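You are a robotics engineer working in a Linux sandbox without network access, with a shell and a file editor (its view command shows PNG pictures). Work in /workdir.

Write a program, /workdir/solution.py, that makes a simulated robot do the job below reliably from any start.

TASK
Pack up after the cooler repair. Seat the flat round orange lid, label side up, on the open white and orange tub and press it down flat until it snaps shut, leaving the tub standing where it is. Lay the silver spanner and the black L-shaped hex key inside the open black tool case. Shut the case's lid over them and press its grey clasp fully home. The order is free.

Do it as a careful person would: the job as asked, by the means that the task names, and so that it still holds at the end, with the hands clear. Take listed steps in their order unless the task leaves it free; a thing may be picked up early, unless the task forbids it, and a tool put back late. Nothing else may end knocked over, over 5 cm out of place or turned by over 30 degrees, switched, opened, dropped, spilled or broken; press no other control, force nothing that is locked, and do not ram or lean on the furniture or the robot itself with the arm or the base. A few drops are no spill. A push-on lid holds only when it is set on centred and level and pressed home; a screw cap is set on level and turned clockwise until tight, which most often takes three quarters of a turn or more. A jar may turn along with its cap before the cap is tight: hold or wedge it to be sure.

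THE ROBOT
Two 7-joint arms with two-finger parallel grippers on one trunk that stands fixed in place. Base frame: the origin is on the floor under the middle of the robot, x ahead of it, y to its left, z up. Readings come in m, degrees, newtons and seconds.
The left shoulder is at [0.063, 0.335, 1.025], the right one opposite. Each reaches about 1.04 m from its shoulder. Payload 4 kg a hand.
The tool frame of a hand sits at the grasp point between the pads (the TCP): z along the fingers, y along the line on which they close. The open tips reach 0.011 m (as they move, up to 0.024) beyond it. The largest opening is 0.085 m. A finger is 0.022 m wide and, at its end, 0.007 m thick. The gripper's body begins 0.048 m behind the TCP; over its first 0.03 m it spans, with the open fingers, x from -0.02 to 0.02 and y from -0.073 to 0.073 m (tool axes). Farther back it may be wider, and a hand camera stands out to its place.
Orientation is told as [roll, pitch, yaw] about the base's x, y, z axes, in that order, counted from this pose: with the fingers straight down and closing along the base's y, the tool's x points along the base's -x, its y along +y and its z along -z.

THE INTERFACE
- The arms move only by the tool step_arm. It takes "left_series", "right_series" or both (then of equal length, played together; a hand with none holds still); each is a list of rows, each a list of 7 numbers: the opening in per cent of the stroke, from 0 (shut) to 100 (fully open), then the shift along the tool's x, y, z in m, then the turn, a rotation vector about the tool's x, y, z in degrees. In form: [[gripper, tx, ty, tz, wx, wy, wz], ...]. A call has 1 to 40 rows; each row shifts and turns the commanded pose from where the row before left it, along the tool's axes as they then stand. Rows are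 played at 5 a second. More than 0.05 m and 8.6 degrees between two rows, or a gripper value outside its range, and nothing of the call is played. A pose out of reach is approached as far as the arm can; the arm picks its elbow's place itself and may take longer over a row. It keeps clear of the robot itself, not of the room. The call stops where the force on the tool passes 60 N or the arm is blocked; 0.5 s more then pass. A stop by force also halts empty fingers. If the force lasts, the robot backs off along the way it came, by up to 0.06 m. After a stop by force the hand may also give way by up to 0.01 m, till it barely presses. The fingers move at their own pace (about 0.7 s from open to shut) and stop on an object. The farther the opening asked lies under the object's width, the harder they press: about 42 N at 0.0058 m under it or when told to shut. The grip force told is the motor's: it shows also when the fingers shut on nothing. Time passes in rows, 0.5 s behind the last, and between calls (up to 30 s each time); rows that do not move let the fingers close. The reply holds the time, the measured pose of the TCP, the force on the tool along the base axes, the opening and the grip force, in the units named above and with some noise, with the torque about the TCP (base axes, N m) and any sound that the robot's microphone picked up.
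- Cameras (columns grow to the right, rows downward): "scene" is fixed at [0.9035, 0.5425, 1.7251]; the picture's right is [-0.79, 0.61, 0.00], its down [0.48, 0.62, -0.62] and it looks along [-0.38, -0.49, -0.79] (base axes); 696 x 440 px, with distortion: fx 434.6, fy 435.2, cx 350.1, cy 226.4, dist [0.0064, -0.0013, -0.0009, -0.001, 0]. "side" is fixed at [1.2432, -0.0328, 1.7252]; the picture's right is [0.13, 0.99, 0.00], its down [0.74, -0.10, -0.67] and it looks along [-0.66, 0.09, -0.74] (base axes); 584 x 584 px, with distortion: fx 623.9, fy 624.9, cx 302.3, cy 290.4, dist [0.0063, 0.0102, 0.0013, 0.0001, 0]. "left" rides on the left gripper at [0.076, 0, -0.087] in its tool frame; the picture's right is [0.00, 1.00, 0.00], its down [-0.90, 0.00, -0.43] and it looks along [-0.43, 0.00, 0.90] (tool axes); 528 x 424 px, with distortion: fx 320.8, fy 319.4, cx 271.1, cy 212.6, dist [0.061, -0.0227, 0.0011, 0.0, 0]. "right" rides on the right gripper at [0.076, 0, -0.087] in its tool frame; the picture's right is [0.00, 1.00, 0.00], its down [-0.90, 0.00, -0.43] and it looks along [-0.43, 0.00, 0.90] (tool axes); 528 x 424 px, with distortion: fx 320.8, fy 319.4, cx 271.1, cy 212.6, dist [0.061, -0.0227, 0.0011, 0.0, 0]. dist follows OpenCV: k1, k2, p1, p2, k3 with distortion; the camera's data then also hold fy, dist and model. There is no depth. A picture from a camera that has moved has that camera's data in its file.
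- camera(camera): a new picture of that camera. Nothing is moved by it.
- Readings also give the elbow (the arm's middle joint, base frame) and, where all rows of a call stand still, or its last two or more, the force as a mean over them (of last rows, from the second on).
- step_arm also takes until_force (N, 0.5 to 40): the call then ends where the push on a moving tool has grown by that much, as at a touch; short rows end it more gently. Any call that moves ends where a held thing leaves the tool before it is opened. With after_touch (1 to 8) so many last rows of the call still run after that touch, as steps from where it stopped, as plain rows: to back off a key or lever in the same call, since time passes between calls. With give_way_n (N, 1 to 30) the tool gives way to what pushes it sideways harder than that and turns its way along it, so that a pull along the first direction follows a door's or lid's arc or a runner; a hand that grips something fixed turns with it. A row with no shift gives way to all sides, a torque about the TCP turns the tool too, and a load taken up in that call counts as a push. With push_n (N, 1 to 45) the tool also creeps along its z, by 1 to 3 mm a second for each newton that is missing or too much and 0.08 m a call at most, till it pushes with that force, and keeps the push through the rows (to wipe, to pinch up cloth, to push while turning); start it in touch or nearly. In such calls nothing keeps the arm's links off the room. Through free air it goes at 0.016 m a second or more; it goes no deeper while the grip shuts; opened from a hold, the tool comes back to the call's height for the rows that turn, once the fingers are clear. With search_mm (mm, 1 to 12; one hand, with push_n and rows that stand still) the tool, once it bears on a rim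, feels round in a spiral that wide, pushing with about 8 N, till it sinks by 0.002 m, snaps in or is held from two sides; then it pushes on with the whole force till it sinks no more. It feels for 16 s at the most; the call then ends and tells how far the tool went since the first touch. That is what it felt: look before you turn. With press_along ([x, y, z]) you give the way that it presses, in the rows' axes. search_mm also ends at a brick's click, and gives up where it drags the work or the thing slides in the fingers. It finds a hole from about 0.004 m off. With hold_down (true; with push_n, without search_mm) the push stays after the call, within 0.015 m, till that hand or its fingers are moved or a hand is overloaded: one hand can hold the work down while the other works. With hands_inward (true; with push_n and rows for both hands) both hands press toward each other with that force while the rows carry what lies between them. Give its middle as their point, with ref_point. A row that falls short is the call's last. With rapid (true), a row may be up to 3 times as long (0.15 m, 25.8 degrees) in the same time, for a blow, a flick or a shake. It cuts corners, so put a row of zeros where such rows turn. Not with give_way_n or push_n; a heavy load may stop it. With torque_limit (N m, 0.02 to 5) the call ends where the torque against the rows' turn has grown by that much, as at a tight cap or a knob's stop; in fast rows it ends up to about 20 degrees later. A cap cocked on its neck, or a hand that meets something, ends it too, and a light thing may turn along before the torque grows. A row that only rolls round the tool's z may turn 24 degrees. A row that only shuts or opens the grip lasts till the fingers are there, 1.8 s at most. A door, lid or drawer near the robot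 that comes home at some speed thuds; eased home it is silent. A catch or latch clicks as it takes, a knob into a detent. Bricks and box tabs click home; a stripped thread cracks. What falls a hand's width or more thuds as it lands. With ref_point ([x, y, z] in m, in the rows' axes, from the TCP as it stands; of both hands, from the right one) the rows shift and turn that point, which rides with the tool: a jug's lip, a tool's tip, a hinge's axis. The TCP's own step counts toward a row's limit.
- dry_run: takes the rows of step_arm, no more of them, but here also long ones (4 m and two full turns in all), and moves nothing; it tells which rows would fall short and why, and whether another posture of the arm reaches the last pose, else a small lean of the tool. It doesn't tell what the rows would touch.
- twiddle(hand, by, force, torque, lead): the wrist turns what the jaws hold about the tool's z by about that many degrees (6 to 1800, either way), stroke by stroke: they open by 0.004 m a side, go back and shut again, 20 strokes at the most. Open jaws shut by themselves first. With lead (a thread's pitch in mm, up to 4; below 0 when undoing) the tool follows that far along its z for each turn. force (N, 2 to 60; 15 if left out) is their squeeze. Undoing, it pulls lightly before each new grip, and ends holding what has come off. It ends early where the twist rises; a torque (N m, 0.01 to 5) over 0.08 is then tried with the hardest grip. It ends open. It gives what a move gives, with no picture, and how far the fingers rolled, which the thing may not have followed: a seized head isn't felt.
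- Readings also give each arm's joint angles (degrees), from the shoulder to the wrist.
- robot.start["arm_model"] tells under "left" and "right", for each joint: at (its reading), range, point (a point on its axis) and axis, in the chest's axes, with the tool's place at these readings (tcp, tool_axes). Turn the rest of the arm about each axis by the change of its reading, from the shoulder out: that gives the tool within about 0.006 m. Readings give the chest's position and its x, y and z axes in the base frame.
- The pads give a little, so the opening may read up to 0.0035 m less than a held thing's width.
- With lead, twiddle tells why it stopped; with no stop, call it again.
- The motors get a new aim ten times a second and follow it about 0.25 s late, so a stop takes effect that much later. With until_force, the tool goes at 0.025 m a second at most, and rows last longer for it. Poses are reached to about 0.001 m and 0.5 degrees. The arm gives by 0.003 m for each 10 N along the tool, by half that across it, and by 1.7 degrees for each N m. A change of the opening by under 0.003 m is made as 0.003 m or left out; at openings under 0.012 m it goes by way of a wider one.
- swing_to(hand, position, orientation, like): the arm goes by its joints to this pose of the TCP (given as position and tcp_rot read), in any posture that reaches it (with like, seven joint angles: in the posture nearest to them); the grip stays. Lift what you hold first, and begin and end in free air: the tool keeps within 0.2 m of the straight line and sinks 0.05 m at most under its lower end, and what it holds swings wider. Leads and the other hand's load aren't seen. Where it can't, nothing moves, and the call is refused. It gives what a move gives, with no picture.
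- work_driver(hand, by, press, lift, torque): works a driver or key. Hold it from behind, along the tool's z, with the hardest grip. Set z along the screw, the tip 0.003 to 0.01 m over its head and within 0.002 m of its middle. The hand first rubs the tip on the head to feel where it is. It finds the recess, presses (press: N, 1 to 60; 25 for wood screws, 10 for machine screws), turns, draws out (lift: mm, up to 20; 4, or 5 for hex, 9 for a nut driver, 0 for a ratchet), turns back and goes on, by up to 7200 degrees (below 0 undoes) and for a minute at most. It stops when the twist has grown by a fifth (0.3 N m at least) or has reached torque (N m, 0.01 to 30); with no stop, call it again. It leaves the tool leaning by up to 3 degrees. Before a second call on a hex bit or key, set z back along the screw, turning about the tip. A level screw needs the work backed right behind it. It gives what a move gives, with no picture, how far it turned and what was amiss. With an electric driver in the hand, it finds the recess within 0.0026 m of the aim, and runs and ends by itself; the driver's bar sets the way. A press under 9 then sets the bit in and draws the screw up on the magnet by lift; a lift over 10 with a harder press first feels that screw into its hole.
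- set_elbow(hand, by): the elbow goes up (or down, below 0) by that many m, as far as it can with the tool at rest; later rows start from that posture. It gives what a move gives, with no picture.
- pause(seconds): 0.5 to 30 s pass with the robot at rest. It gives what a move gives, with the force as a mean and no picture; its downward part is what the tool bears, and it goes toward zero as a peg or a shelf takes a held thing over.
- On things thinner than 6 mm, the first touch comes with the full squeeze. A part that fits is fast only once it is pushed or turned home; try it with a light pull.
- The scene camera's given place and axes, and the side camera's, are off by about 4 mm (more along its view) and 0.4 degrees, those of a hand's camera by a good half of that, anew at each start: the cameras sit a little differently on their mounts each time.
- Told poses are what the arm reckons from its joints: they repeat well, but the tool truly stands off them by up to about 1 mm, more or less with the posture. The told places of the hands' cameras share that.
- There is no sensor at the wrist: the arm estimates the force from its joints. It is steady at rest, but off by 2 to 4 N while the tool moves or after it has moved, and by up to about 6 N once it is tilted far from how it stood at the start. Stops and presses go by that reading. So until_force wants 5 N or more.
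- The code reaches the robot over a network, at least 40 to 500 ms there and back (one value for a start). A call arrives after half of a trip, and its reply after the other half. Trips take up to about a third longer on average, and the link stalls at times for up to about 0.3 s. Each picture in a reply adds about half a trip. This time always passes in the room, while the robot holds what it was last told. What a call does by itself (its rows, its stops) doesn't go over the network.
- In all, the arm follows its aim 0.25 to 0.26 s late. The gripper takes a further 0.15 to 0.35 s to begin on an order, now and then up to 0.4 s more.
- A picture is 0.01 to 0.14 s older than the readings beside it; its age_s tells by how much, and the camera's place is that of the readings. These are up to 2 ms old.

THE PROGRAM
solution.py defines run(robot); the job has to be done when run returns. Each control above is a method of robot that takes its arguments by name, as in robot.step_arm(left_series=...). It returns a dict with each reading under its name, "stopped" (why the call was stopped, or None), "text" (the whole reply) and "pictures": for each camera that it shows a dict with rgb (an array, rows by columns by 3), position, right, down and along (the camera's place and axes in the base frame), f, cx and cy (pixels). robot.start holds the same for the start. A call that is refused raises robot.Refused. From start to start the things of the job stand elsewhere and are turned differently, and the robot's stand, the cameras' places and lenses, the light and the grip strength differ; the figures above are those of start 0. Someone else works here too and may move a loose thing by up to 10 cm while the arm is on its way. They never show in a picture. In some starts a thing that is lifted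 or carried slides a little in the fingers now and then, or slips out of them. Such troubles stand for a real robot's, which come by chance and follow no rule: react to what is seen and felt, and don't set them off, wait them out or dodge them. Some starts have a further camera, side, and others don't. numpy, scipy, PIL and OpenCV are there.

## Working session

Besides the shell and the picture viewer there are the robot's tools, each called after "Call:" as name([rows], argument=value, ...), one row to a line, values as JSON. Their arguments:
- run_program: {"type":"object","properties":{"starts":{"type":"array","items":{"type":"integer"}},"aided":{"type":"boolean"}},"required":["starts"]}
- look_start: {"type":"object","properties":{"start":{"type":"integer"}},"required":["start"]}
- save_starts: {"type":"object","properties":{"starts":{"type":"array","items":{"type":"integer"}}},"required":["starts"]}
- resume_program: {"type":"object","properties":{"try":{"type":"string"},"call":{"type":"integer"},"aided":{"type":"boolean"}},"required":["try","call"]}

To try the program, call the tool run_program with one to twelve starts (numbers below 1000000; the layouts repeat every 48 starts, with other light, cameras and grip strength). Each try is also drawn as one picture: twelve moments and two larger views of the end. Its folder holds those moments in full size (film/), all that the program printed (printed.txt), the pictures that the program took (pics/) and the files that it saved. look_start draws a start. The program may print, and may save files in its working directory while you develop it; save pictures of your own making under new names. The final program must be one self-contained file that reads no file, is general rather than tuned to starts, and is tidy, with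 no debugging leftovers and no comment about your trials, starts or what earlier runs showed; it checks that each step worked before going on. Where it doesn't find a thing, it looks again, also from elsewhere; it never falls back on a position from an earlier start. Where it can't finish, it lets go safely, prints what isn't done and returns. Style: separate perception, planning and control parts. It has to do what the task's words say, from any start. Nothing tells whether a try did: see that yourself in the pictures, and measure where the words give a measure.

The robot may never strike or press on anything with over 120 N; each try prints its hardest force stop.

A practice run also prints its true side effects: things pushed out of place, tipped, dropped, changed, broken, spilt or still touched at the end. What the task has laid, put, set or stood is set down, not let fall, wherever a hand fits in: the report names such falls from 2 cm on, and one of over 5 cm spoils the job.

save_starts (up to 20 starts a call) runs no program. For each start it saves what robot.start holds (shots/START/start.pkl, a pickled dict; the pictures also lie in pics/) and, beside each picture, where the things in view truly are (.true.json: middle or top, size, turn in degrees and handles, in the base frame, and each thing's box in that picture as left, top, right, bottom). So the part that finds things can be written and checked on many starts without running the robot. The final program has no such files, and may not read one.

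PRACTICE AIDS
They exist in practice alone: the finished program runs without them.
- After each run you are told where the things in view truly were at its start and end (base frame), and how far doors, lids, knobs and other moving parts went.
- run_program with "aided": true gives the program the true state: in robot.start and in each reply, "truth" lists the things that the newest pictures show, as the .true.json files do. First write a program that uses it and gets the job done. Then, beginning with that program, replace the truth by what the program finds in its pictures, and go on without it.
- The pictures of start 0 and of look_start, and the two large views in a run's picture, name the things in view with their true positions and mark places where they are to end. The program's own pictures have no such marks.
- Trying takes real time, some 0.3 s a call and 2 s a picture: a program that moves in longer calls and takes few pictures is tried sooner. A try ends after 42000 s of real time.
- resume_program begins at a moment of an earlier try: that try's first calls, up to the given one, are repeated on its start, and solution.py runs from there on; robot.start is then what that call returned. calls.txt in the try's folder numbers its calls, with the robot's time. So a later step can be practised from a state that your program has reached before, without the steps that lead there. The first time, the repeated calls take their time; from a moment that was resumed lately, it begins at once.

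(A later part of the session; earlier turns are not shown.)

```bash
cd /workdir && sed -n 1,380p src/p3_planning.py
```

```text
# ================================================================ planning

STROKE = 0.085      # the gripper's largest opening


def tip_reach(opening):
    """How far the finger tips stand beyond the TCP; they swing forward as they shut."""
    return np.sqrt(0.0575 ** 2 - (0.037 - (STROKE - opening) / 2) ** 2) - 0.033


FINGER_BALLS = 10   # so many of a hand's balls, the first ones, are its fingers


def hand_balls(opening):
    """Balls (x, y, z, radius in the tool's axes) that fill the hand up to the wrist."""
    tip, half = tip_reach(opening), opening / 2
    finger = [(x, half + 0.004, tip - back, 0.007) for x in (-0.005, 0.005) for back in (0.007, 0.019)]
    finger += [(0, half + 0.008, tip - 0.033, 0.013)]
    linkage = [(0, half + 0.015, tip - 0.05, 0.018), (0, 0.039 + 0.38 * half, -0.052, 0.02),
               (0, 0.046 + 0.15 * half, -0.075, 0.019), (0.056, 0.027, -0.15, 0.024)]
    middle = [(0, 0, -0.07, 0.028), (-0.04, 0, -0.1, 0.024), (0.081, 0, -0.097, 0.026),
              (0.056, 0, -0.15, 0.024), (0, 0, -0.31, 0.06)]
    middle += [(0, 0, z, 0.043) for z in (-0.11, -0.145, -0.18, -0.215, -0.255)]
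    mirror = np.array([1, -1, 1, 1])
    return np.vstack([finger, finger * mirror, linkage, linkage * mirror, middle])


def carried(balls, poses):
    """The balls in the base frame, for each of these poses of the tool."""
    places, axes = np.array([pose.p for pose in poses]), np.array([pose.R for pose in poses])
    centres = places[:, None] + np.einsum("nij,bj->nbi", axes, balls[:, :3])
    return np.concatenate([centres, np.broadcast_to(balls[:, 3:], (*centres.shape[:2], 1))], -1)


class Arm:
    """One arm's kinematics, from the model that the robot gives. Joint angles are in radians."""
    WRIST = 0.31    # from the wrist's middle to the TCP

    def __init__(self, start, hand):
        model, chest = start["arm_model"][hand], np.array(start["chest axes"]).T
        origin = np.array(start["chest position"])
        self.zero = np.radians(model["at"])
        self.low, self.high = np.radians(model["range"]).T
        self.points = np.array(model["point"]) @ chest.T + origin
        self.axes = np.array([unit(axis) for axis in model["axis"]]) @ chest.T
        self.tool = Pose(chest @ model["tcp"] + origin,
                         Rotation.from_matrix(chest @ np.array(model["tool_axes"]).T).as_matrix())
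        self.cross = np.array([np.cross(np.eye(3), axis) for axis in self.axes])
        self.shoulder = self.points[1]

    def forward(self, q):
        """The tool's pose, and a point on each joint's axis and that axis."""
        d = (q - self.zero)[:, None, None]
        turns = np.eye(3) + np.sin(d) * self.cross + (1 - np.cos(d)) * self.cross @ self.cross
        R, t = np.eye(3), np.zeros(3)
        points, axes = np.empty((7, 3)), np.empty((7, 3))
        for i in range(7):
            points[i], axes[i] = R @ self.points[i] + t, R @ self.axes[i]
            R = R @ turns[i]
            t = points[i] - R @ self.points[i]
        return Pose(R @ self.tool.p + t, R @ self.tool.R), points, axes

    def link_balls(self, q):
        """Balls that fill the forearm and the outer part of the upper arm."""
        _, points, _ = self.forward(q)
        centres = np.vstack([np.linspace(points[5], points[3], 7)[1:], np.linspace(points[3], points[1], 8)[1:5]])
        return np.column_stack([centres, np.full(len(centres), 0.055)])

    def balls(self, q, hand):
        """The hand's balls and the links', in this posture."""
        return np.vstack([carried(hand, [self.forward(q)[0]])[0], self.link_balls(q)])

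    def stretch(self, poses):
        """How far the wrist is from the shoulder, for each pose."""
        return np.linalg.norm([pose.p - self.WRIST * pose.R[:, 2] - self.shoulder for pose in poses], axis=1)

    def solve(self, goal, q, rounds=25):
        """The posture near q that reaches the pose, whatever the joints' ranges; or None."""
        for _ in range(rounds):
            pose, points, axes = self.forward(q)
            error = np.r_[goal.p - pose.p, 0.3 * Rotation.from_matrix(goal.R @ pose.R.T).as_rotvec()]
            if error @ error < 1e-7:
                return q
            J = np.vstack([np.cross(axes, pose.p - points).T, 0.3 * axes.T])
            change = J.T @ np.linalg.solve(J @ J.T + 1e-4 * np.eye(6), error)
            q = q + change * min(1, 0.5 / np.abs(change).max())
        return None

    def within(self, q, spare=0.07):
        return q is not None and (q > self.low + spare).all() and (q < self.high - spare).all()

    def follow(self, q, poses):
        """The postures that the arm runs through along these poses, or None if it cannot."""
        postures = []
        for pose in poses:
            before, q = q, self.solve(pose, q, 12)
            if not self.within(q) or np.abs(q - before).max() > 0.7:
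                return None
            postures.append(q)
        return postures

    def strain(self, q):
        """How awkward a posture is: near the joints' ends, twisted, or with a straight wrist."""
        nearness = np.minimum(q - self.low, self.high - q)
        return (2 * np.sum(np.maximum(0.4 - nearness, 0) ** 2) + 0.1 * q[2] ** 2 + 0.015 * (q[4] ** 2 + q[6] ** 2)
                + max(0.3 - abs(q[5]), 0))

    def postures(self, pose):
        """Different postures that reach the pose with the elbow up, the easiest first."""
        wrist = pose.p - self.WRIST * pose.R[:, 2] - self.shoulder
        found = []
        for twist, (roll, bend) in itertools.product((0, -0.7, 0.7), ((0, 1), (1.6, 1.2), (-1.6, 1.2), (0, -0.7))):
            q = np.array([-np.arctan2(wrist[1], wrist[0]) + twist, 0.4, twist, 1.5, roll, bend, 0.0])
            spin = self.forward(q)[0].R.T @ pose.R[:, 0]
            q[6] = np.arctan2(spin[1], spin[0])
            q = self.solve(pose, q)
            if q is not None:
                q = (q + np.pi) % (2 * np.pi) - np.pi
                if self.within(q) and all(np.abs(q - other).max() > 0.25 for other in found):
                    found.append(q)
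        return sorted(found, key=self.strain)


class Option:
    """One way to do a step: a hand, the poses it goes through, and what that costs.

    touches names the things that the fingers may touch, ignores those left out of the check.
    load holds balls for what the hand carries. Further details become attributes.
    """

    def __init__(self, cost, hand, poses, opening=0.0, touches=(), ignores=(), load=None, **details):
        self.cost, self.hand, self.poses, self.opening = cost, hand, poses, opening
        self.touches, self.ignores, self.load = touches, ignores, load
        self.postures = self.route = None   # filled in by the planner; no route means a straight way
        vars(self).update(details)

    def resembles(self, other):
        mine, its = self.poses[0], other.poses[0]
        return (self.hand == other.hand and np.linalg.norm(mine.p - its.p) < 0.04
                and np.linalg.norm(turn_between(mine.R, its.R)) < 12)


def loaded_hand(opening, load):
    """A hand's balls with its load's put first, and how many of them are meant to touch things."""
    balls = hand_balls(opening)
    return (balls, FINGER_BALLS) if load is None else (np.vstack([load, balls]), FINGER_BALLS + len(load))


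class Planner:
    """Picks among options those that the arm reaches clear of everything, and finds the way there."""
    ENOUGH_ROOM = 0.025
    TRAVEL_ROOMS = (0.06, 0.02)     # the room that is wished for on the way, and the least
    LONGEST, SHORTEST = 0.726, 0.25     # from shoulder to wrist

    def __init__(self, arms, scene, postures, failed=()):
        self.arms, self.postures, self.failed, self.reserved = arms, dict(postures), failed, {}
        self.blocks = scene.blocks()
        self.blocks["pole"] = Block((-0.05, 0, 1.3), (0, 0, 0.6), radius=0.03, margin=0.015)
        self.blocks["platform"] = Block((0.05, 0, 0.7), (0.125, 0.46, 0.04), margin=0.015)
        for hand, arm in arms.items():
            self.blocks[hand + " shoulder"] = Block(arm.shoulder - 0.14 * UP, (0, 0, 0.16), radius=0.05)

    def supposing(self, hand, q):
        """A planner for the time when this arm stands in that posture."""
        later = copy.copy(self)
        later.postures = {**self.postures, hand: q}
        return later

    def with_blocks(self, changes):
        """A planner for the time when these things stand elsewhere, or are gone (None)."""
        later = copy.copy(self)
        later.blocks = {name: block for name, block in {**self.blocks, **changes}.items() if block}
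        return later

    def reserving(self, plan):
        """A planner for the other arm, which keeps out of all the room that this plan needs."""
        later, arm = copy.copy(self), self.arms[plan.hand]
        balls = loaded_hand(plan.opening, plan.load)[0]
        postures = [self.postures[plan.hand], *plan.postures[::3], plan.postures[-1]]
        later.reserved = {plan.hand: np.vstack([arm.balls(q, balls) for q in postures])}
        return later

    def other_arm(self, hand):
        other = other_hand(hand)
        if other in self.reserved:
            return self.reserved[other]
        return self.arms[other].balls(self.postures[other], hand_balls(STROKE / 2))

    def room(self, balls, other_arm, touching=0, touches=(), ignores=()):
        """The least clearance of these balls (poses by balls by 4); the first ones may touch some things."""
        least = 1.0
        for name, block in self.blocks.items():
            if name not in ignores:
                mine = balls[:, touching:] if name in touches else balls
                least = min(least, (block.distance(mine[..., :3]) - mine[..., 3]).min() - block.margin)
        flat = balls.reshape(-1, 4)
        return min(least, (cdist(flat[:, :3], other_arm[:, :3]) - flat[:, 3:] - other_arm[:, 3]).min() - 0.015)

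    def within_reach(self, option):
        stretch = self.arms[option.hand].stretch(option.poses)
        return self.SHORTEST < stretch.min() and stretch.max() < self.LONGEST

    def plans(self, options, tries=40):
        """The options that can be done, the best first, each with its postures and route."""
        others = {hand: self.other_arm(hand) for hand in HANDS}
        ranked = []
        for option in filter(self.within_reach, options):
            stretch = self.arms[option.hand].stretch(option.poses)
            balls, touching = loaded_hand(option.opening, option.load)
            room = self.room(carried(balls, traced(option.poses)), others[option.hand],
                             touching, option.touches, option.ignores)
            if room > 0:
                option.cost += 1.5 * max(1 - room / self.ENOUGH_ROOM, 0) ** 2 + 15 * max(stretch.max() - 0.7, 0)
                option.cost += 0.6 * sum(map(option.resembles, self.failed))
                ranked.append(option)
        ranked.sort(key=lambda option: option.cost)
        ready = []
        for option in ranked[:tries] + [None]:
            ready.sort(key=lambda plan: plan.cost)
            while ready and (option is None or ready[0].cost < option.cost + 0.2 or len(ready) > 7):
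                plan = ready.pop(0)
                if plan.route is None or self.find_route(plan, others[plan.hand]):
                    yield plan
            if option and self.find_postures(option, others[option.hand]):
                ready.append(option)

    def best(self, options):
        return next(self.plans(options), None)

    def travelling_hand(self, option):
        """Empty hands travel open, so that their camera sees."""
        return loaded_hand(STROKE if option.load is None else option.opening, option.load)[0]

    def clear_on_the_way(self, hand, postures, balls, other_arm, wanted):
        """Whether a way keeps its distance; near its ends, no more than the ends have is asked."""
        rooms = np.array([self.room(self.arms[hand].balls(q, balls)[None], other_arm) for q in postures])
        count = np.arange(len(rooms))
        asked = np.minimum(rooms[0] + 0.003 * count, rooms[-1] + 0.003 * count[::-1]) - 0.004
        return rooms[-1] > 0 and (rooms > np.minimum(asked, wanted)).all()

    def find_postures(self, option, other_arm):
        arm, now = self.arms[option.hand], self.postures[option.hand]
        way = traced(option.poses)
        firsts = [(q, True) for q in arm.postures(way[0])[:4]]
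        straight = arm.follow(now, between(arm.forward(now)[0], way[0], 0.03, 8))
        if straight and self.clear_on_the_way(option.hand, [now] + straight, self.travelling_hand(option),
                                              other_arm, self.TRAVEL_ROOMS[0]):
            firsts.insert(0, (straight[-1], False))
        found = []
        for first, swung in firsts:
            postures = arm.follow(first, way)
            if postures and self.room(np.array([arm.link_balls(q) for q in postures]), other_arm) > 0.01:
                travel = 0.25 + 0.04 * np.abs(first - now).max() if swung else 0
                found.append((max(map(arm.strain, postures)) + travel, postures, [] if swung else None))
        if found:
            strain, option.postures, option.route = min(found, key=lambda entry: entry[0])
            option.cost += strain
        return bool(found)

    def find_route(self, option, other_arm):
        return any(self.find_roomy_route(option, other_arm, wanted) for wanted in self.TRAVEL_ROOMS)

    def find_roomy_route(self, option, other_arm, wanted):
        """Postures to swing through to the option's first one: directly, or by way of higher ones."""
        hand, arm = option.hand, self.arms[option.hand]
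        start, goal = self.postures[hand], option.postures[0]
        balls = self.travelling_hand(option)

        def raised(q):
            pose = arm.forward(q)[0]
            shifts = [0.1 * UP, -0.1 * pose.R[:, 2], 0.2 * UP - 0.06 * pose.R[:, 2], (1.27 - pose.p[2]) * UP]
            ways = [arm.follow(q, between(pose, shifted(pose, shift), 0.05, 90)) for shift in shifts]
            return [way[-1] for way in ways if way]

        def drawn_in(q):
            return np.array([q[0], -0.2, 0.0, 1.3, q[4], np.clip(q[5], -1.3, 1.3), q[6]])

        nodes = [start, goal] + raised(start) + raised(goal) + [drawn_in(start), drawn_in(goal)]
        queue, done = [(0.0, [0])], set()
        while queue:
            length, path = heapq.heappop(queue)
            if path[-1] in done:
                continue
            if len(path) > 1:
                a, b = nodes[path[-2]], nodes[path[-1]]
                steps = np.linspace(a, b, int(np.abs(b - a).max() / 0.07) + 2)
                if not self.clear_on_the_way(hand, steps, balls, other_arm, wanted):
                    continue
            done.add(path[-1])
            if path[-1] == 1:
                option.route = [q for i, j in zip(path, path[1:]) for q in self.short_swings(arm, nodes[i], nodes[j])]
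                return True
            for j in set(range(len(nodes))) - done:
                heapq.heappush(queue, (length + 0.3 + np.linalg.norm(nodes[j] - nodes[path[-1]]), path + [j]))
        return False

    def short_swings(self, arm, a, b):
        """The swing from a to b, cut into pieces in each of which the tool keeps near a straight line."""
        places = np.array([arm.forward(q)[0].p for q in np.linspace(a, b, 7)])
        astray = np.linalg.norm(places - np.linspace(places[0], places[-1], 7), axis=1).max()
        if astray < 0.1 and places[:, 2].min() > min(places[0, 2], places[-1, 2]) - 0.025:
            return [b]
        return self.short_swings(arm, a, (a + b) / 2) + self.short_swings(arm, (a + b) / 2, b)


# ---------------------------------------------------------------- ways to look and to press

CAMERA_PLACE = np.array([0.076, 0.0, -0.087])   # in the tool's axes
CAMERA_AIM = 15     # what lies this far from the fingers' direction shows above their tips
FINGER_HALF_WIDTH, FINGER_END = 0.011, 0.007


def survey_pose(y, x=0.44):
    """High over the bench's front, with the camera looking down and ahead."""
    return Pose(np.array([x, y, 1.35]), tool_axes(leaning(43, 0), heading(0)))


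def parking_options(hand):
    """Out of the other arm's way, with a view of this side of the bench."""
    ys = (0.36, 0.46, 0.58) if hand == "left" else (-0.38, -0.48, -0.6)
    return [Option(i, hand, [survey_pose(y)], STROKE) for i, y in enumerate(ys)]


def viewing_options(planner, target, hands=HANDS, avoid=()):
    """Poses from which a hand's camera has a free sight of the target, away from the eyes in avoid."""
    for hand in hands:
        outward = yaw_of(target - planner.arms[hand].shoulder)
        other_arm = planner.other_arm(hand)
        for far, tilt, swivel in itertools.product((0.4, 0.48), (5, 18, 32, 44), (0, -35, 35, -70, 70)):
            sight = leaning(tilt, outward + swivel)
            eye = target - far * sight
            line = np.linspace(target - 0.12 * sight, eye, 10)
            if planner.room(np.column_stack([line, np.linspace(0.05, 0.02, 10)])[None], other_arm) < -0.01:
                continue
            across = np.cross(UP, heading(outward + swivel))
            R = tool_axes(turn(across, -CAMERA_AIM) @ sight, heading(outward + swivel) + UP)
            seen_before = sum(np.linalg.norm(eye - old) < 0.15 for old in avoid)
            yield Option(tilt / 50 + abs(swivel) / 300 + far + seen_before, hand,
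                         [Pose(eye - R @ CAMERA_PLACE, R)], STROKE)


def tip_on(point, R, opening=0.0):
    """The pose in which the lowest part of the finger tips is on the point."""
    half = np.array([FINGER_HALF_WIDTH, opening / 2 + FINGER_END])
    lowest = -half * np.clip(R[2, :2] / 0.15, -1, 1)
    tips = point - R[:, :2] @ lowest
    tips[2] = point[2] + np.abs(R[2, :2]) @ half
    return Pose(tips - tip_reach(opening) * R[:, 2], R)


def backed_off(pose, far):
    return shifted(pose, -far * pose.R[:, 2])


def fingertip_axes(planner, hand, point, leans, swivels):
    """(cost, axes) for shut fingers that come down on a point: upright and unturned costs least."""
    outward = yaw_of(point - planner.arms[hand].shoulder)
    for lean in leans:
        for swivel, spin in itertools.product(swivels if lean else (0,), (0, -60, 60, -110, 110)):
            R = tool_axes(leaning(lean, outward + swivel), heading(outward + swivel)) @ yawed(spin)
            yield lean / 50 + abs(swivel) / 400 + abs(spin) / 300, R


def stroke_options(planner, points, touches, hands=HANDS):
    """Shut finger tips come down on the first point and go on through the others."""
    for hand in hands:
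        for cost, R in fingertip_axes(planner, hand, points[0], (0, 12, 22, 31, 38), (0, -30, 30)):
            poses = [tip_on(point, R) for point in points]
            yield Option(cost, hand, [backed_off(poses[0], 0.12), *poses, shifted(poses[-1], 0.03 * UP),
                                      backed_off(poses[-1], 0.1)], touches=touches)


# ---------------------------------------------------------------- ways to stow a tool

def tool_opening(kind):
    return kind.grip_width + 0.019


def tool_grip_pose(tool, lean, side):
    R = tool_axes(leaning(lean, tool.yaw), side * tool.axes[:, 0])
```

```bash
cd /workdir && sed -n 380,720p src/p3_planning.py
```

```text
    R = tool_axes(leaning(lean, tool.yaw), side * tool.axes[:, 0])
    return tip_on(tool.origin + UP * tool.level, R, tool.kind.grip_width)


def tool_grip_options(tool):
    """A flat tool is held by the whole ends of upright fingers, or by their corners: not in between."""
    touches = ("bench", "case") if tool.level else ("bench",)
    for hand, lean, side in itertools.product(HANDS, (0, -22, 22, -28, 28, -35, 35), (1, -1)):
        grip = tool_grip_pose(tool, lean, side)
        hover = backed_off(grip, 0.11)
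        yield Option(abs(lean) / 40, hand, [hover, grip, shifted(grip, 0.03 * UP), hover],
                     tool_opening(tool.kind), touches, lean=lean, side=side)


def tool_load(tool, grip):
    """Balls for the held tool, in the hand's axes."""
    centres = (tool.outline() + UP * (tool.level + 0.003) - grip.p) @ grip.R
    return np.column_stack([centres, np.full(len(centres), 0.011)])


def tool_place_options(planner, hand, tool, grip, places, rise, costs_of):
    """Ways to lay the gripped tool flat on one of the places, which lie higher by rise than it did."""
    load = tool_load(tool, grip)
    for spin in range(0, 360, 15):
        R = yawed(spin) @ grip.R
        poses = [Pose(p, R) for p in places + yawed(spin) @ (grip.p - tool.origin) + rise * UP]
        stretch = planner.arms[hand].stretch(poses)
        outlines = places[:, None] + (tool.outline() - tool.origin) @ yawed(spin).T
        costs = costs_of(outlines, tool.yaw + spin) + 15 * np.maximum(stretch - 0.68, 0)
        costs[stretch > planner.LONGEST] = np.inf
        for i in np.argsort(costs)[:5]:
            if np.isfinite(costs[i]):
                low = shifted(poses[i], 0.04 * UP)
                yield Option(costs[i], hand, [backed_off(low, 0.09), low, poses[i]], tool_opening(tool.kind),
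                             ("bench", "case", "case handle", "clasp"), load=load, laid=tool.put(places[i], spin))


def room_between(outlines, tools):
    """How far each outline is from the nearest of these tools."""
    taken = np.vstack([tool.outline() for tool in tools] + [np.zeros(3)])
    return np.linalg.norm(outlines[:, :, None] - taken, axis=-1).min((1, 2))


def stowing_options(planner, scene, hand, tool, grip):
    """Places on the case's floor, clear of its walls and of the tool that lies there."""
    case, stowed = scene.case, scene.stowed.values()
    spots = np.array(list(itertools.product(np.linspace(-0.06, 0.06, 9), np.linspace(-0.09, 0.09, 13), [0])))

    def costs_of(outlines, _):
        to_walls, to_tools = case.room_inside(outlines), room_between(outlines, stowed)
        costs = (30 * np.maximum(0.04 - to_walls, 0) + 20 * np.maximum(0.055 - to_tools, 0)
                 + 6 * np.maximum(0.02 - spots[:, 0], 0)
                 + (0 if stowed else 4 * np.maximum(0.045 - np.abs(spots[:, 1]), 0)))
        return np.where((to_walls < 0.018) | (to_tools < 0.032), np.inf, costs)

    return tool_place_options(planner, hand, tool, grip, case.at(spots), Case.FLOOR - tool.level, costs_of)


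def relay_options(planner, scene, hand, tool, grip):
    """Free places on the bench from which the hand nearer to the case can take the tool."""
    shoulder = min((arm.shoulder for arm in planner.arms.values()), key=lambda p: level_gap(p, scene.case.origin))
    places = work_area(0.0, 0.03).reshape(-1, 3)
    places = places[np.linalg.norm((places - shoulder)[:, :2], axis=1) < 0.66]
    away = (places - shoulder)[:, :2]
    others = [other for kind, other in scene.tools.items() if kind is not tool.kind]

    def costs_of(outlines, yaw):
        rooms = [block.distance(outlines).min(1) for block in scene.standing() + scene.clutter]
        room = np.min([*rooms, room_between(outlines, others), scene.bench.depth(outlines).min(1)], axis=0)
        costs = (20 * np.maximum(0.06 - room, 0) + 5 * np.maximum(np.linalg.norm(away, axis=1) - 0.52, 0)
                 + np.abs(wrapped(yaw - yaw_of(away.T), 180)) / 90)
        return np.where(room < 0.03, np.inf, costs)

    return tool_place_options(planner, hand, tool, grip, places, -tool.level, costs_of)


def plan_tool_transfer(planner, scene, tool, placing):
    """A grip on the tool with which it can also be laid down in one of placing's ways."""
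    def places(option):
        return placing(planner, scene, option.hand, tool, option.poses[1])

    def reaches_places(option):
        return planner.within_reach(option) and next(places(option), None) is not None

    found = []
    for grip in itertools.islice(planner.plans(filter(reaches_places, tool_grip_options(tool))), 16):
        if found and (len(found) > 3 or grip.cost + 0.6 > min(found)[0]):
            break
        place = planner.supposing(grip.hand, grip.postures[-1]).best(places(grip))
        if place:
            found.append((grip.cost + place.cost, len(found), grip))
    return min(found)[2] if found else None


RAKE_OPENING = 0.04


def raking_options(planner, scene, tool):
    """The open finger tips come down behind the tool and draw it sideways toward the arm."""
    others = [other for kind, other in scene.tools.items() if kind is not tool.kind]
    for hand, far, lean in itertools.product(HANDS, (0.09, 0.06, 0.035), (20, 30, 40, 48)):
        outward = tool.axes[:, 1] * np.sign(tool.axes[:, 1] @ (tool.origin - planner.arms[hand].shoulder))
        there = tool.put(tool.origin - far * outward, 0).outline()
        rooms = [block.distance(there).min() for block in scene.standing()]
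        if min(*rooms, room_between(there[None], others)[0], scene.bench.depth(there).min()) > 0.025:
            R = tool_axes(leaning(lean, yaw_of(outward)), outward)
            behind = tool.kind.grip_width / 2 + 0.012
            down, drawn = (tip_on(tool.origin + x * outward + 0.001 * UP, R, RAKE_OPENING) for x in (behind, -far))
            above = shifted(down, 0.02 * UP)
            off = shifted(drawn, 0.012 * outward + 0.015 * UP)
            yield Option(lean / 50 + 15 * (0.09 - far), hand,
                         [backed_off(above, 0.1), above, down, drawn, off, backed_off(off, 0.1)],
                         RAKE_OPENING, ("bench",))


# ---------------------------------------------------------------- ways to shut the case

STRADDLE_OPENING, STRADDLE_DEPTH = 0.046, 0.02


def straddle_poses(case, side, z, radius, flip):
    """The open fingers take the lid's side edge between them, lower it and draw out from under it."""
    outward = side * case.axes[:, 1]
    nearly_shut = np.degrees((0.003 + 0.014 / np.hypot(z[0], z[1])) / radius)
    openings = np.linspace(case.opening, nearly_shut, 11)
    poses = []
    for opening, play in zip(openings, [0.009, 0.005] + [0] * 9):
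        along, _, over = case.lid_axes(opening).T
        edge = case.at(Case.HINGE) + radius * along + Case.HALF[1] * outward - 0.002 * over
        y = unit(np.cross(z, along))
        y *= np.sign(y @ over)
        tcp = edge + (STRADDLE_OPENING / 2 - play) * y + (STRADDLE_DEPTH - tip_reach(STRADDLE_OPENING)) * z
        poses.append(Pose(tcp, np.column_stack([np.cross(flip * y, z), flip * y, z])))
    sliding_off = shifted(poses[-1], 0.026 * outward)
    return [backed_off(poses[0], 0.09), *poses, sliding_off, backed_off(sliding_off, 0.08)], openings


def lowering_options(case):
    body = hand_balls(STRADDLE_OPENING)[FINGER_BALLS:]
    for side, lean, swivel, radius, flip in itertools.product(
            (1, -1), (42, 52, 62), (0, -18, 18, -35, 35), (0.17, 0.13, 0.1), (1, -1)):
        z = leaning(lean, case.yaw - side * 90 + swivel)
        poses, openings = straddle_poses(case, side, z, radius, flip)
        balls = carried(body, poses[1:-2])
        room = min((case.lid(opening).distance(b[:, :3]) - b[:, 3]).min() for opening, b in zip(openings, balls))
        if room > 0.004:
            for hand in HANDS:
                yield Option(abs(lean - 55) / 40 + (swivel / 40) ** 2 + 8 * (0.17 - radius), hand, poses,
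                             STRADDLE_OPENING, ("case", "case handle"), ("case lid",), way=(side, z, radius, flip))


PINCH_OPENING = 0.043


def clasp_pose(case, R, out, up):
    """The pose in which the finger tips' edge toward the case is this far out and up from the clasp's pivot."""
    ahead = case.axes[:, 0]
    side = np.sign(R[:, 0] @ ahead) * FINGER_HALF_WIDTH * R[:, 0]
    sinking = max(side[2] * -2, 0)
    return Pose(case.at(Case.CLASP) + out * ahead + (up + sinking) * UP + side - tip_reach(0.02) * R[:, 2], R)


def clasp_axes(case, lean, side):
    return tool_axes(leaning(lean, case.yaw), side * case.axes[:, 0])


def clasp_lift(case, lean, side, farther=0.0):
    """The fingers come down beside the open flap, pinch it, and raise it along its arc."""
    R, slope = clasp_axes(case, lean, side), np.tan(np.radians(max(lean, 0)))
    out = max(0.0195 + 0.007 * slope, 0.007 + 0.03 * slope) + farther
    arc = [clasp_pose(case, R, out - 0.025 * (1 - cos(t)), 0.025 * sin(t) - 0.008) for t in range(0, 51, 10)]
    return [shifted(arc[0], 0.035 * UP), *arc]


def clasp_push(case, lean, side):
    """Where the shut fingers stand before the raised flap."""
    return clasp_pose(case, clasp_axes(case, lean, side), 0.034, 0.013)


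def clasp_options(case):
    for hand, lean, side in itertools.product(HANDS, (0, -12, -24, 10, 18, 24, 29), (1, -1)):
        lift, push = clasp_lift(case, lean, side), clasp_push(case, lean, side)
        hover = backed_off(lift[1], 0.1)
        poses = [hover, *lift, shifted(push, 0.012 * case.axes[:, 0]), shifted(push, -0.018 * case.axes[:, 0])]
        yield Option((max(lean, 0) / 22) ** 2 + abs(lean) / 60, hand, poses, PINCH_OPENING,
                     ("bench", "clasp"), ("case", "case lid"), lean=lean, side=side)


def holding_poses(case, back, R):
    touch = tip_on(case.at(-back, 0, Case.TOP), R)
    return [backed_off(touch, 0.1), shifted(touch, 0.015 * UP), touch]


def holding_options(planner, hand, case):
    """The other hand's finger tips hold the shut lid down, in line with the clasp."""
    for back in (0.01, 0.04, 0.06):
        point = case.at(-back, 0, Case.TOP)
        for cost, R in fingertip_axes(planner, hand, point, (0, 20, 33, 45, 54), (0, -30, 30, -60, 60)):
            yield Option(0.6 * cost + 5 * back, hand, holding_poses(case, back, R),
                         touches=("case", "case lid"), back=back)


def plan_clasping(planner, case):
    """A way for one hand at the clasp that leaves the other room to hold the case."""
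    found = []
    for pinch in itertools.islice(planner.plans(clasp_options(case)), 5):
        if found and pinch.cost + 0.8 > min(found)[0]:
            break
        hold = plan_holding(planner, pinch, case)
        if hold:
            found.append((pinch.cost + hold.cost, len(found), pinch))
    return min(found)[2] if found else None


def plan_holding(planner, pinch, case):
    later = planner.supposing(pinch.hand, pinch.postures[0]).reserving(pinch)
    return later.best(holding_options(planner, other_hand(pinch.hand), case))


DRAG_OPENING = 0.06


def case_drag_options(planner, case, shift):
    """Both finger tips, wide apart, bear on the shut case and slide it without turning it."""
    top = case.at(0, 0, Case.TOP)
    for hand, lean, swivel in itertools.product(HANDS, (0, 20, 32, 42, 50), (0, -30, 30)):
        outward = yaw_of(top - planner.arms[hand].shoulder) + swivel
        down = tip_on(top, tool_axes(leaning(lean, outward), heading(outward)), DRAG_OPENING)
        there = shifted(down, shift)
        yield Option(lean / 50 + abs(swivel) / 200, hand,
                     [backed_off(down, 0.11), shifted(down, 0.015 * UP), down, there, shifted(there, 0.03 * UP),
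                      backed_off(there, 0.11)], DRAG_OPENING, ("case", "case lid"))


def plan_case_shift(planner, scene):
    """The least shift of the case that brings its clasp within easy reach; None if there is none."""
    case, others = scene.case, scene.standing(but=("case", "clasp")) + scene.clutter
    inward = yaw_of(on_bench(0.2, 0) - case.origin)

    def room(shift):
        points = case.at(np.mgrid[-0.1:0.135:0.029, -0.165:0.135:0.029, :1].reshape(3, -1).T) + shift
        return min(*(block.distance(points).min() for block in others), scene.bench.depth(points).min() + 0.03)

    found, least_room = [], min(0.015, room(np.zeros(3)) - 0.002)
    for far, swivel in [(0, 0), *itertools.product((0.04, 0.08, 0.12, 0.16), (0, -40, 40))]:
        shift = far * heading(inward + swivel)
        if found and min(found)[0] < 2.6 + 6 * far:
            break
        if min(room(part * shift) for part in (0.33, 0.66, 1)) > least_room:
            there = Case(*(case.origin + shift)[:2], case.yaw, 0)
            pinch = plan_clasping(planner.with_blocks(there.blocks()), there)
            if pinch:
                found.append((pinch.cost + 6 * far + (far > 0), tuple(shift)))
    return np.array(min(found)[1]) if found else None


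# ---------------------------------------------------------------- ways to put the lid on the tub

OVER_EDGE = 0.028   # the lid's middle stays this far inside the bench's edge
LID_BITE, LID_OPENING = 0.012, 0.038


def lid_grip_pose(bench, lid, yaw, roll):
    """Level fingers, one over the other, on the rim that juts over the bench's edge."""
    z = heading(bench.yaw + yaw)
    tips = lid - (LID_RADIUS - LID_BITE) * heading(bench.yaw + np.clip(yaw, -27, 27))
    tips[2] = BENCH + 0.0058
    return Pose(tips - tip_reach(LID_HEIGHT) * z, np.column_stack([np.cross(roll * UP, z), roll * UP, z]))


def lid_grip_options(bench, lid):
    inward = bench.axes[:, 0]
    for hand, yaw, roll in itertools.product(HANDS, (0, *range(15, 76, 10), *range(-15, -76, -10)), (1, -1)):
        grip = lid_grip_pose(bench, lid, yaw, roll)
        lifted = [shifted(grip, up * UP + far * inward) for up, far in ((0.024, 0), (0.06, 0.02), (0.095, 0.05))]
        yield Option((max(abs(yaw) - 35, 0) / 25) ** 2, hand, [backed_off(grip, 0.05), grip, *lifted],
                     LID_OPENING, ("bench",), ("lid",), way=(yaw, roll))


def lid_load(in_hand):
    """Balls for the lid, whose top's middle is at in_hand in the tool's axes."""
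    angles = np.arange(0, 360, 30)
    centres = in_hand * (1, 0, 1) + 0.051 * np.column_stack([cos(angles), 0 * angles, sin(angles)])
    return np.column_stack([centres, np.full(len(centres), 0.009)])


def lid_place_poses(tub, in_hand, R):
    """The lid is laid on the rim as near the middle as the lower finger lets it, then pushed on."""
    z, tip = R[:, 2], tip_reach(LID_HEIGHT)
    aside = max(abs(in_hand[0]) - FINGER_HALF_WIDTH, 0)
    short = np.sqrt((TUB_RADIUS + 0.005) ** 2 - aside ** 2) - (in_hand[2] - tip)
    laid = Pose(tub - short * z - R @ (in_hand * (1, 0, 1)) + (LID_HEIGHT / 2 + 0.0007) * UP, R)
    pushed = Pose(tub - (LID_RADIUS - 0.002 + tip_reach(0)) * z + 0.003 * UP, R)
    before = shifted(pushed, -(short + 0.018) * z - 0.006 * UP)     # the tipped lid's near edge rises as it goes
    above = shifted(laid, 0.025 * UP)
    return [shifted(above, 0.045 * UP - 0.125 * z), above, laid, backed_off(laid, 0.035), before, pushed,
            shifted(before, 0.04 * UP - 0.05 * z)]


def lid_place_options(hand, tub, in_hand, R):
    for spin in range(-180, 180, 12):
        yield Option(abs(spin) / 200, hand, lid_place_poses(tub, in_hand, yawed(spin) @ R), LID_OPENING,
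                     ("tub",), load=lid_load(in_hand))


def plan_lid_grip(planner, bench, lid, tub):
    """A grip on the jutting lid from which it can be taken to the tub."""
    found = []
    for grip in itertools.islice(planner.plans(lid_grip_options(bench, lid)), 6):
        if found and grip.cost + 0.5 > min(found)[0]:
            break
        pose, later = grip.poses[1], planner.supposing(grip.hand, grip.postures[-1]).with_blocks({"lid": None})
        place = later.best(lid_place_options(grip.hand, tub, (lid - pose.p) @ pose.R, pose.R))
        if place:
            found.append((grip.cost + place.cost + (place.route is not None), len(found), grip))
    if not found:
        return None
    total, _, grip = min(found)
    grip.cost = total
    return grip


def plan_lid_slide(planner, scene):
    """The place on the bench's edge to which the lid can be slid, and from which it can be taken."""
    bench, lid = scene.bench, scene.lid
    in_the_way = scene.standing(but=("lid",)) + scene.clutter
    nearest = lid - (bench.depth(lid) - OVER_EDGE) * bench.axes[:, 0]
    found = []
    for aside in (0, 0.04, -0.04, 0.08, -0.08, 0.13, -0.13, 0.18, -0.18):
        goal = nearest + aside * bench.axes[:, 1]
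        if found and min(found)[0] < 1.6 + 4 * abs(aside):
            break
        rooms = np.min([block.distance(np.linspace(lid, goal, 12)) for block in in_the_way], axis=0)
        if bench.holds(goal + 0.07 * bench.axes[:, 1]) and rooms.min() > min(LID_RADIUS + 0.004, rooms[0] - 0.002):
            grip = plan_lid_grip(planner, bench, goal, scene.tub)
            if grip:
                found.append((grip.cost + 4 * abs(aside), tuple(goal)))
    return np.array(min(found)[1]) if found else None
```

```bash
cd /workdir && sed -n 1,300p src/p4_control.py
```

```text
# ================================================================ control

class Setback(Exception):
    """A step did not go as planned. It may be tried again after a new look."""


class Unseen(Setback):
    """A thing that is needed is not in the pictures."""


def planned(plan, purpose):
    if plan is None:
        raise Setback(f"no way to {purpose}")
    return plan


def seen(thing, name):
    if thing is None:
        raise Unseen(f"the {name} is not seen")
    return thing


class Body:
    """The robot's arms, grippers and cameras, with the last readings and each hand's aim."""
    FAST, BRISK, SLOW, CREEPING = 0.035, 0.018, 0.008, 0.003    # metres a row

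    def __init__(self, robot):
        self.robot, self.readings, self.sounds = robot, robot.start, []
        self.arms = {hand: Arm(robot.start, hand) for hand in HANDS}
        self.aims = {hand: self.pose(hand) for hand in HANDS}
        self.openings = dict.fromkeys(HANDS, STROKE)
        self.fixed_cameras = [name for name in robot.start["pictures"] if name not in HANDS]

    def pose(self, hand):
        turned = Rotation.from_euler("xyz", self.readings[hand + "_tcp_rot"], degrees=True)
        return Pose(np.array(self.readings[hand + "_position"]), turned.as_matrix() @ FINGERS_DOWN)

    def posture(self, hand):
        return np.radians(self.readings[hand + "_joint angles"])

    def width(self, hand):
        return self.readings[hand + "_grip_width"]

    def force(self, hand):
        return np.array(self.readings[hand + "_wrist_force"])

    def is_at(self, hand, goal, slack=0.004):
        pose = self.pose(hand)
        return np.linalg.norm(goal.p - pose.p) < slack and np.linalg.norm(turn_between(pose.R, goal.R)) < 500 * slack

    def view(self, camera):
        balls = [carried(hand_balls(self.width(hand)), [self.pose(hand)])[0] for hand in HANDS]
        balls += [self.arms[hand].link_balls(self.posture(hand)) for hand in HANDS]
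        return View(self.robot.camera(camera=camera)["pictures"][camera], np.vstack(balls))

    def note(self, reply):
        self.readings = reply
        self.sounds += re.findall(r"heard: (\w+)", reply["text"])

    def series(self, hand, way):
        """Rows that lead through these poses with the hand's present opening."""
        grip = 100 * self.openings[hand] / STROKE
        return [[float(x) for x in (grip, *(b.p - a.p) @ a.R, *turn_between(a.R, b.R))] for a, b in zip(way, way[1:])]

    def play(self, hand, way, **how):
        """Plays the way's rows, and tells whether they ran to their end."""
        rows = self.series(hand, way)
        for first in range(0, len(rows), 40):
            self.note(self.robot.step_arm(**{hand + "_series": rows[first:first + 40]}, **how))
            if self.readings["stopped"]:
                self.aims[hand] = self.pose(hand)
                return False
        self.aims[hand] = way[-1]
        return True

    def can_follow(self, hand, poses):
        """Asks the robot whether the arm reaches all along this way from where it stands."""
        rows = self.series(hand, traced([self.aims[hand], *poses], 0.15, 30))
        return "fall short" not in self.robot.dry_run(**{hand + "_series": rows[:40]})["text"]

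    def follow(self, hand, poses, pace, **how):
        """Goes through the poses, and tells whether nothing stopped the hand."""
        return self.play(hand, traced([self.aims[hand], *poses], pace, min(8.0, 300 * pace)), **how)

    def move(self, hand, poses, pace=FAST):
        """A move through free air, which has to arrive."""
        for slack in (0.002, 0.005):
            if not self.follow(hand, poses, pace):
                raise Setback(f"the {hand} hand was stopped: {self.readings['stopped']}")
            if self.is_at(hand, poses[-1], slack):
                return
            self.aims[hand], poses, pace = self.pose(hand), poses[-1:], self.SLOW
        raise Setback(f"the {hand} hand fell short")

    def feel(self, hand, goal, force=6):
        """Goes gently toward the goal, and tells whether it touched something on the way."""
        return not self.follow(hand, [goal], self.CREEPING, until_force=force)

    def press(self, hand, direction, force, rows=6, **how):
        along = (direction @ self.pose(hand).R).tolist()
        self.play(hand, [self.aims[hand]] * (rows + 1), push_n=force, press_along=along, **how)
        self.aims[hand] = self.pose(hand)

    def ease_off(self, hand, shift):
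        """Leaves a thing that the hand has pressed on, without sliding along it."""
        self.follow(hand, [shifted(self.aims[hand], shift)], self.SLOW)
        self.aims[hand] = self.pose(hand)

    def grip(self, hand, opening):
        if opening != self.openings[hand]:
            self.openings[hand] = opening
            self.play(hand, [self.aims[hand]] * 3)

    def swing(self, hand, goal, like):
        orientation = Rotation.from_matrix(goal.R @ FINGERS_DOWN).as_euler("xyz", degrees=True)
        try:
            self.note(self.robot.swing_to(hand=hand, position=goal.p.tolist(), orientation=orientation.tolist(),
                                          like=np.degrees(like).tolist()))
        except self.robot.Refused as refusal:
            raise Setback(f"a swing of the {hand} arm was refused: {refusal}") from None
        if self.readings["stopped"]:
            self.aims[hand] = self.pose(hand)
            raise Setback(f"the {hand} arm was stopped: {self.readings['stopped']}")
        self.aims[hand] = goal

    def travel(self, plan):
        """Goes to the plan's first pose by the plan's route."""
        hand, goal = plan.hand, plan.poses[0]
        if plan.load is None:
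            self.grip(hand, STROKE)
        if plan.route is None:
            self.move(hand, [goal], self.FAST if plan.load is None else self.BRISK)
        else:
            for q in plan.route[:-1]:
                self.swing(hand, self.arms[hand].forward(q)[0], q)
            self.swing(hand, goal, plan.route[-1])


class Station:
    """The robot at the bench: it looks, keeps the scene up to date, and takes its hands to places."""
    VIEWPOINTS = ([("left", 0.44, 0.0)],
                  [("left", 0.58, 0.15), ("left", 0.36, 0.55), ("right", 0.58, -0.15), ("right", 0.4, -0.62)])

    def __init__(self, robot):
        self.body, self.scene = Body(robot), Scene()
        self.at_work = {}   # for each hand, the plan to whose start it went last
        self.failed = []    # plans that ended in a setback; others are preferred

    def planner(self):
        return Planner(self.body.arms, self.scene, {hand: self.body.posture(hand) for hand in HANDS}, self.failed)

    def go(self, plan):
        """Takes the hand to the plan's start, in a posture from which it can carry the plan out."""
        body, hand = self.body, plan.hand
        self.at_work.pop(hand, None)
        if plan.route is None and not body.can_follow(hand, plan.poses):
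            planner = self.planner()
            planner.find_route(plan, planner.other_arm(hand))
        try:
            planned(plan if plan.route or body.can_follow(hand, plan.poses[:1]) else None, f"turn the {hand} arm")
            body.travel(plan)
        except Setback:
            self.failed.append(plan)
            raise
        if len(plan.poses) > 1:
            self.at_work[hand] = plan
        return plan

    def go_by(self, options, purpose):
        return self.go(planned(self.planner().best(options), purpose))

    def park(self, *hands):
        for hand in hands or sorted(HANDS, key=lambda hand: (-self.body.pose(hand).p[2].round(2), hand == "left")):
            options = parking_options(hand)
            if not self.body.is_at(hand, options[0].poses[0], 0.01):
                self.go_by(options, f"draw the {hand} arm back")

    def withdraw(self):
        """After a setback: the hands let go and leave by the way they came."""
        body = self.body
        for hand, plan in list(self.at_work.items()):
            self.failed.append(plan)
            with contextlib.suppress(Setback):
                if not body.is_at(hand, plan.poses[0], 0.02):
                    if body.width(hand) > body.openings[hand] + 0.002:
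                        body.grip(hand, min(body.width(hand) + 0.015, STROKE))
                    body.ease_off(hand, -0.035 * body.pose(hand).R[:, 2])
                    body.move(hand, plan.poses[:1], body.BRISK)
        self.at_work.clear()

    def glance(self):
        """Looks over the bench from where the hands are parked."""
        self.park()
        self.take_in([self.body.view(hand) for hand in HANDS])

    def survey(self, thorough=False):
        """Looks over the bench from more places."""
        body, scene = self.body, self.scene
        self.park()
        views = [body.view(hand) for hand in HANDS]
        for hand, x, y in self.VIEWPOINTS[0] + self.VIEWPOINTS[1] * thorough:
            self.park(other_hand(hand))
            plan = self.planner().best([Option(0, hand, [survey_pose(y, x)], STROKE)])
            if plan:
                views.append(body.view(self.go(plan).hand))
        self.park()
        if thorough:
            views += [body.view(camera) for camera in body.fixed_cameras]
        scene.bench = seen(scene.bench or find_bench(views), "bench")
        scene.cooler = scene.cooler or find_cooler(views, scene.bench)
        self.take_in(views)
        scene.clutter = find_clutter(views, scene.bench, scene.standing())

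    def take_in(self, views):
        scene = self.scene
        others = scene.standing(but=("case", "clasp", "tub", "lid"))
        case = find_case(views, scene.bench, others, scene.case) or find_case(views, scene.bench, others)
        if case:
            scene.move_case(case)
        scene.case_in_sight = case is not None
        scene.tub, scene.lid = find_tub(views), find_lid(views)
        if scene.lid is None:
            scene.lid = find_lid(views, LID_ON_TUB)
            if scene.tub is None and scene.lid is not None:
                scene.tub = on_bench(*scene.lid[:2], TUB_HEIGHT)
        tools = [find_tool(views, kind, scene) for kind in TOOLS if kind not in scene.stowed]
        scene.tools = {tool.kind: tool for tool in tools if tool}

    def case(self):
        return seen(self.scene.case if self.scene.case_in_sight else None, "case")

    def check_case(self, hand):
        """Measures the case anew with this hand's camera, and tells how far off it was."""
        scene, before = self.scene, self.scene.case
        case = find_case([self.body.view(hand)], scene.bench, scene.standing(but=("case", "clasp")), before, True)
        if case is None:
            raise Setback("the case is not where it was")
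        scene.move_case(case)
        return case.moved_from(before)

    def look_into_case(self, kind):
        """The tool, if it lies in the case."""
        plan = self.go_by(viewing_options(self.planner(), self.case().at(0.02, 0, 0)), "look into the case")
        tool = find_tool([self.body.view(plan.hand)], kind, self.scene, self.scene.case.origin, in_case=True)
        self.park(plan.hand)
        return tool


# ---------------------------------------------------------------- the tools

def holds(body, hand, width):
    return max(width - 0.004, 0.003) < body.width(hand) < width + 0.004


def pick_tool(station, tool, plan):
    """Takes the tool up, and gives it as it lay and the pose in which it was gripped."""
    body, hand, kind = station.body, station.go(plan).hand, tool.kind
    found = find_tool([body.view(hand)], kind, station.scene, tool.origin, in_case=tool.level > 0)
    if found and kind is SPANNER:
        found = found.put(found.origin, tool.yaw + wrapped(found.yaw - tool.yaw, 180) - found.yaw)
    if found is None or found.moved_from(tool) > 0.02:
        raise Setback(f"the {kind.name} is not where it was")
    grip = tool_grip_pose(found, plan.lean, plan.side)
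    body.grip(hand, plan.opening)
    body.move(hand, [backed_off(grip, 0.02)], body.BRISK)
    if body.feel(hand, grip, 8) and not body.is_at(hand, grip, 0.002):
        raise Setback(f"the fingers met something over the {kind.name}")
    body.follow(hand, [shifted(grip, -0.004 * UP)], body.CREEPING)     # or the fingers ride up as they shut
    body.grip(hand, 0)
    body.move(hand, [shifted(grip, 0.03 * UP)], body.SLOW)
    if not holds(body, hand, kind.grip_width):
        raise Setback(f"the {kind.name} is not in the fingers")
    body.move(hand, [backed_off(grip, 0.11)], body.BRISK)
    return found, grip


def lay_tool(body, plan, kind):
    hand, (hover, low, down) = plan.hand, plan.poses
    body.move(hand, [low, shifted(down, 0.02 * UP)], body.BRISK)
    if not holds(body, hand, kind.grip_width):
        raise Setback(f"the {kind.name} has slipped out")
    if body.feel(hand, down, 8) and not body.is_at(hand, down, 0.012):
        body.move(hand, [low, hover], body.BRISK)
        raise Setback(f"the {kind.name} met something on its way down")
    body.grip(hand, plan.opening)
    body.move(hand, [low, hover], body.BRISK)


def transfer_tool(station, tool, plan, placing):
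    """Picks the tool up and lays it down by one of placing's options; if that fails, on the bench."""
    body, hand, kind = station.body, plan.hand, tool.kind
    tool, grip = pick_tool(station, tool, plan)

    def go_to_place(options):
        return station.go_by(options(station.planner(), station.scene, hand, tool, grip), f"lay the {kind.name} down")

    try:
        place = go_to_place(placing)
```

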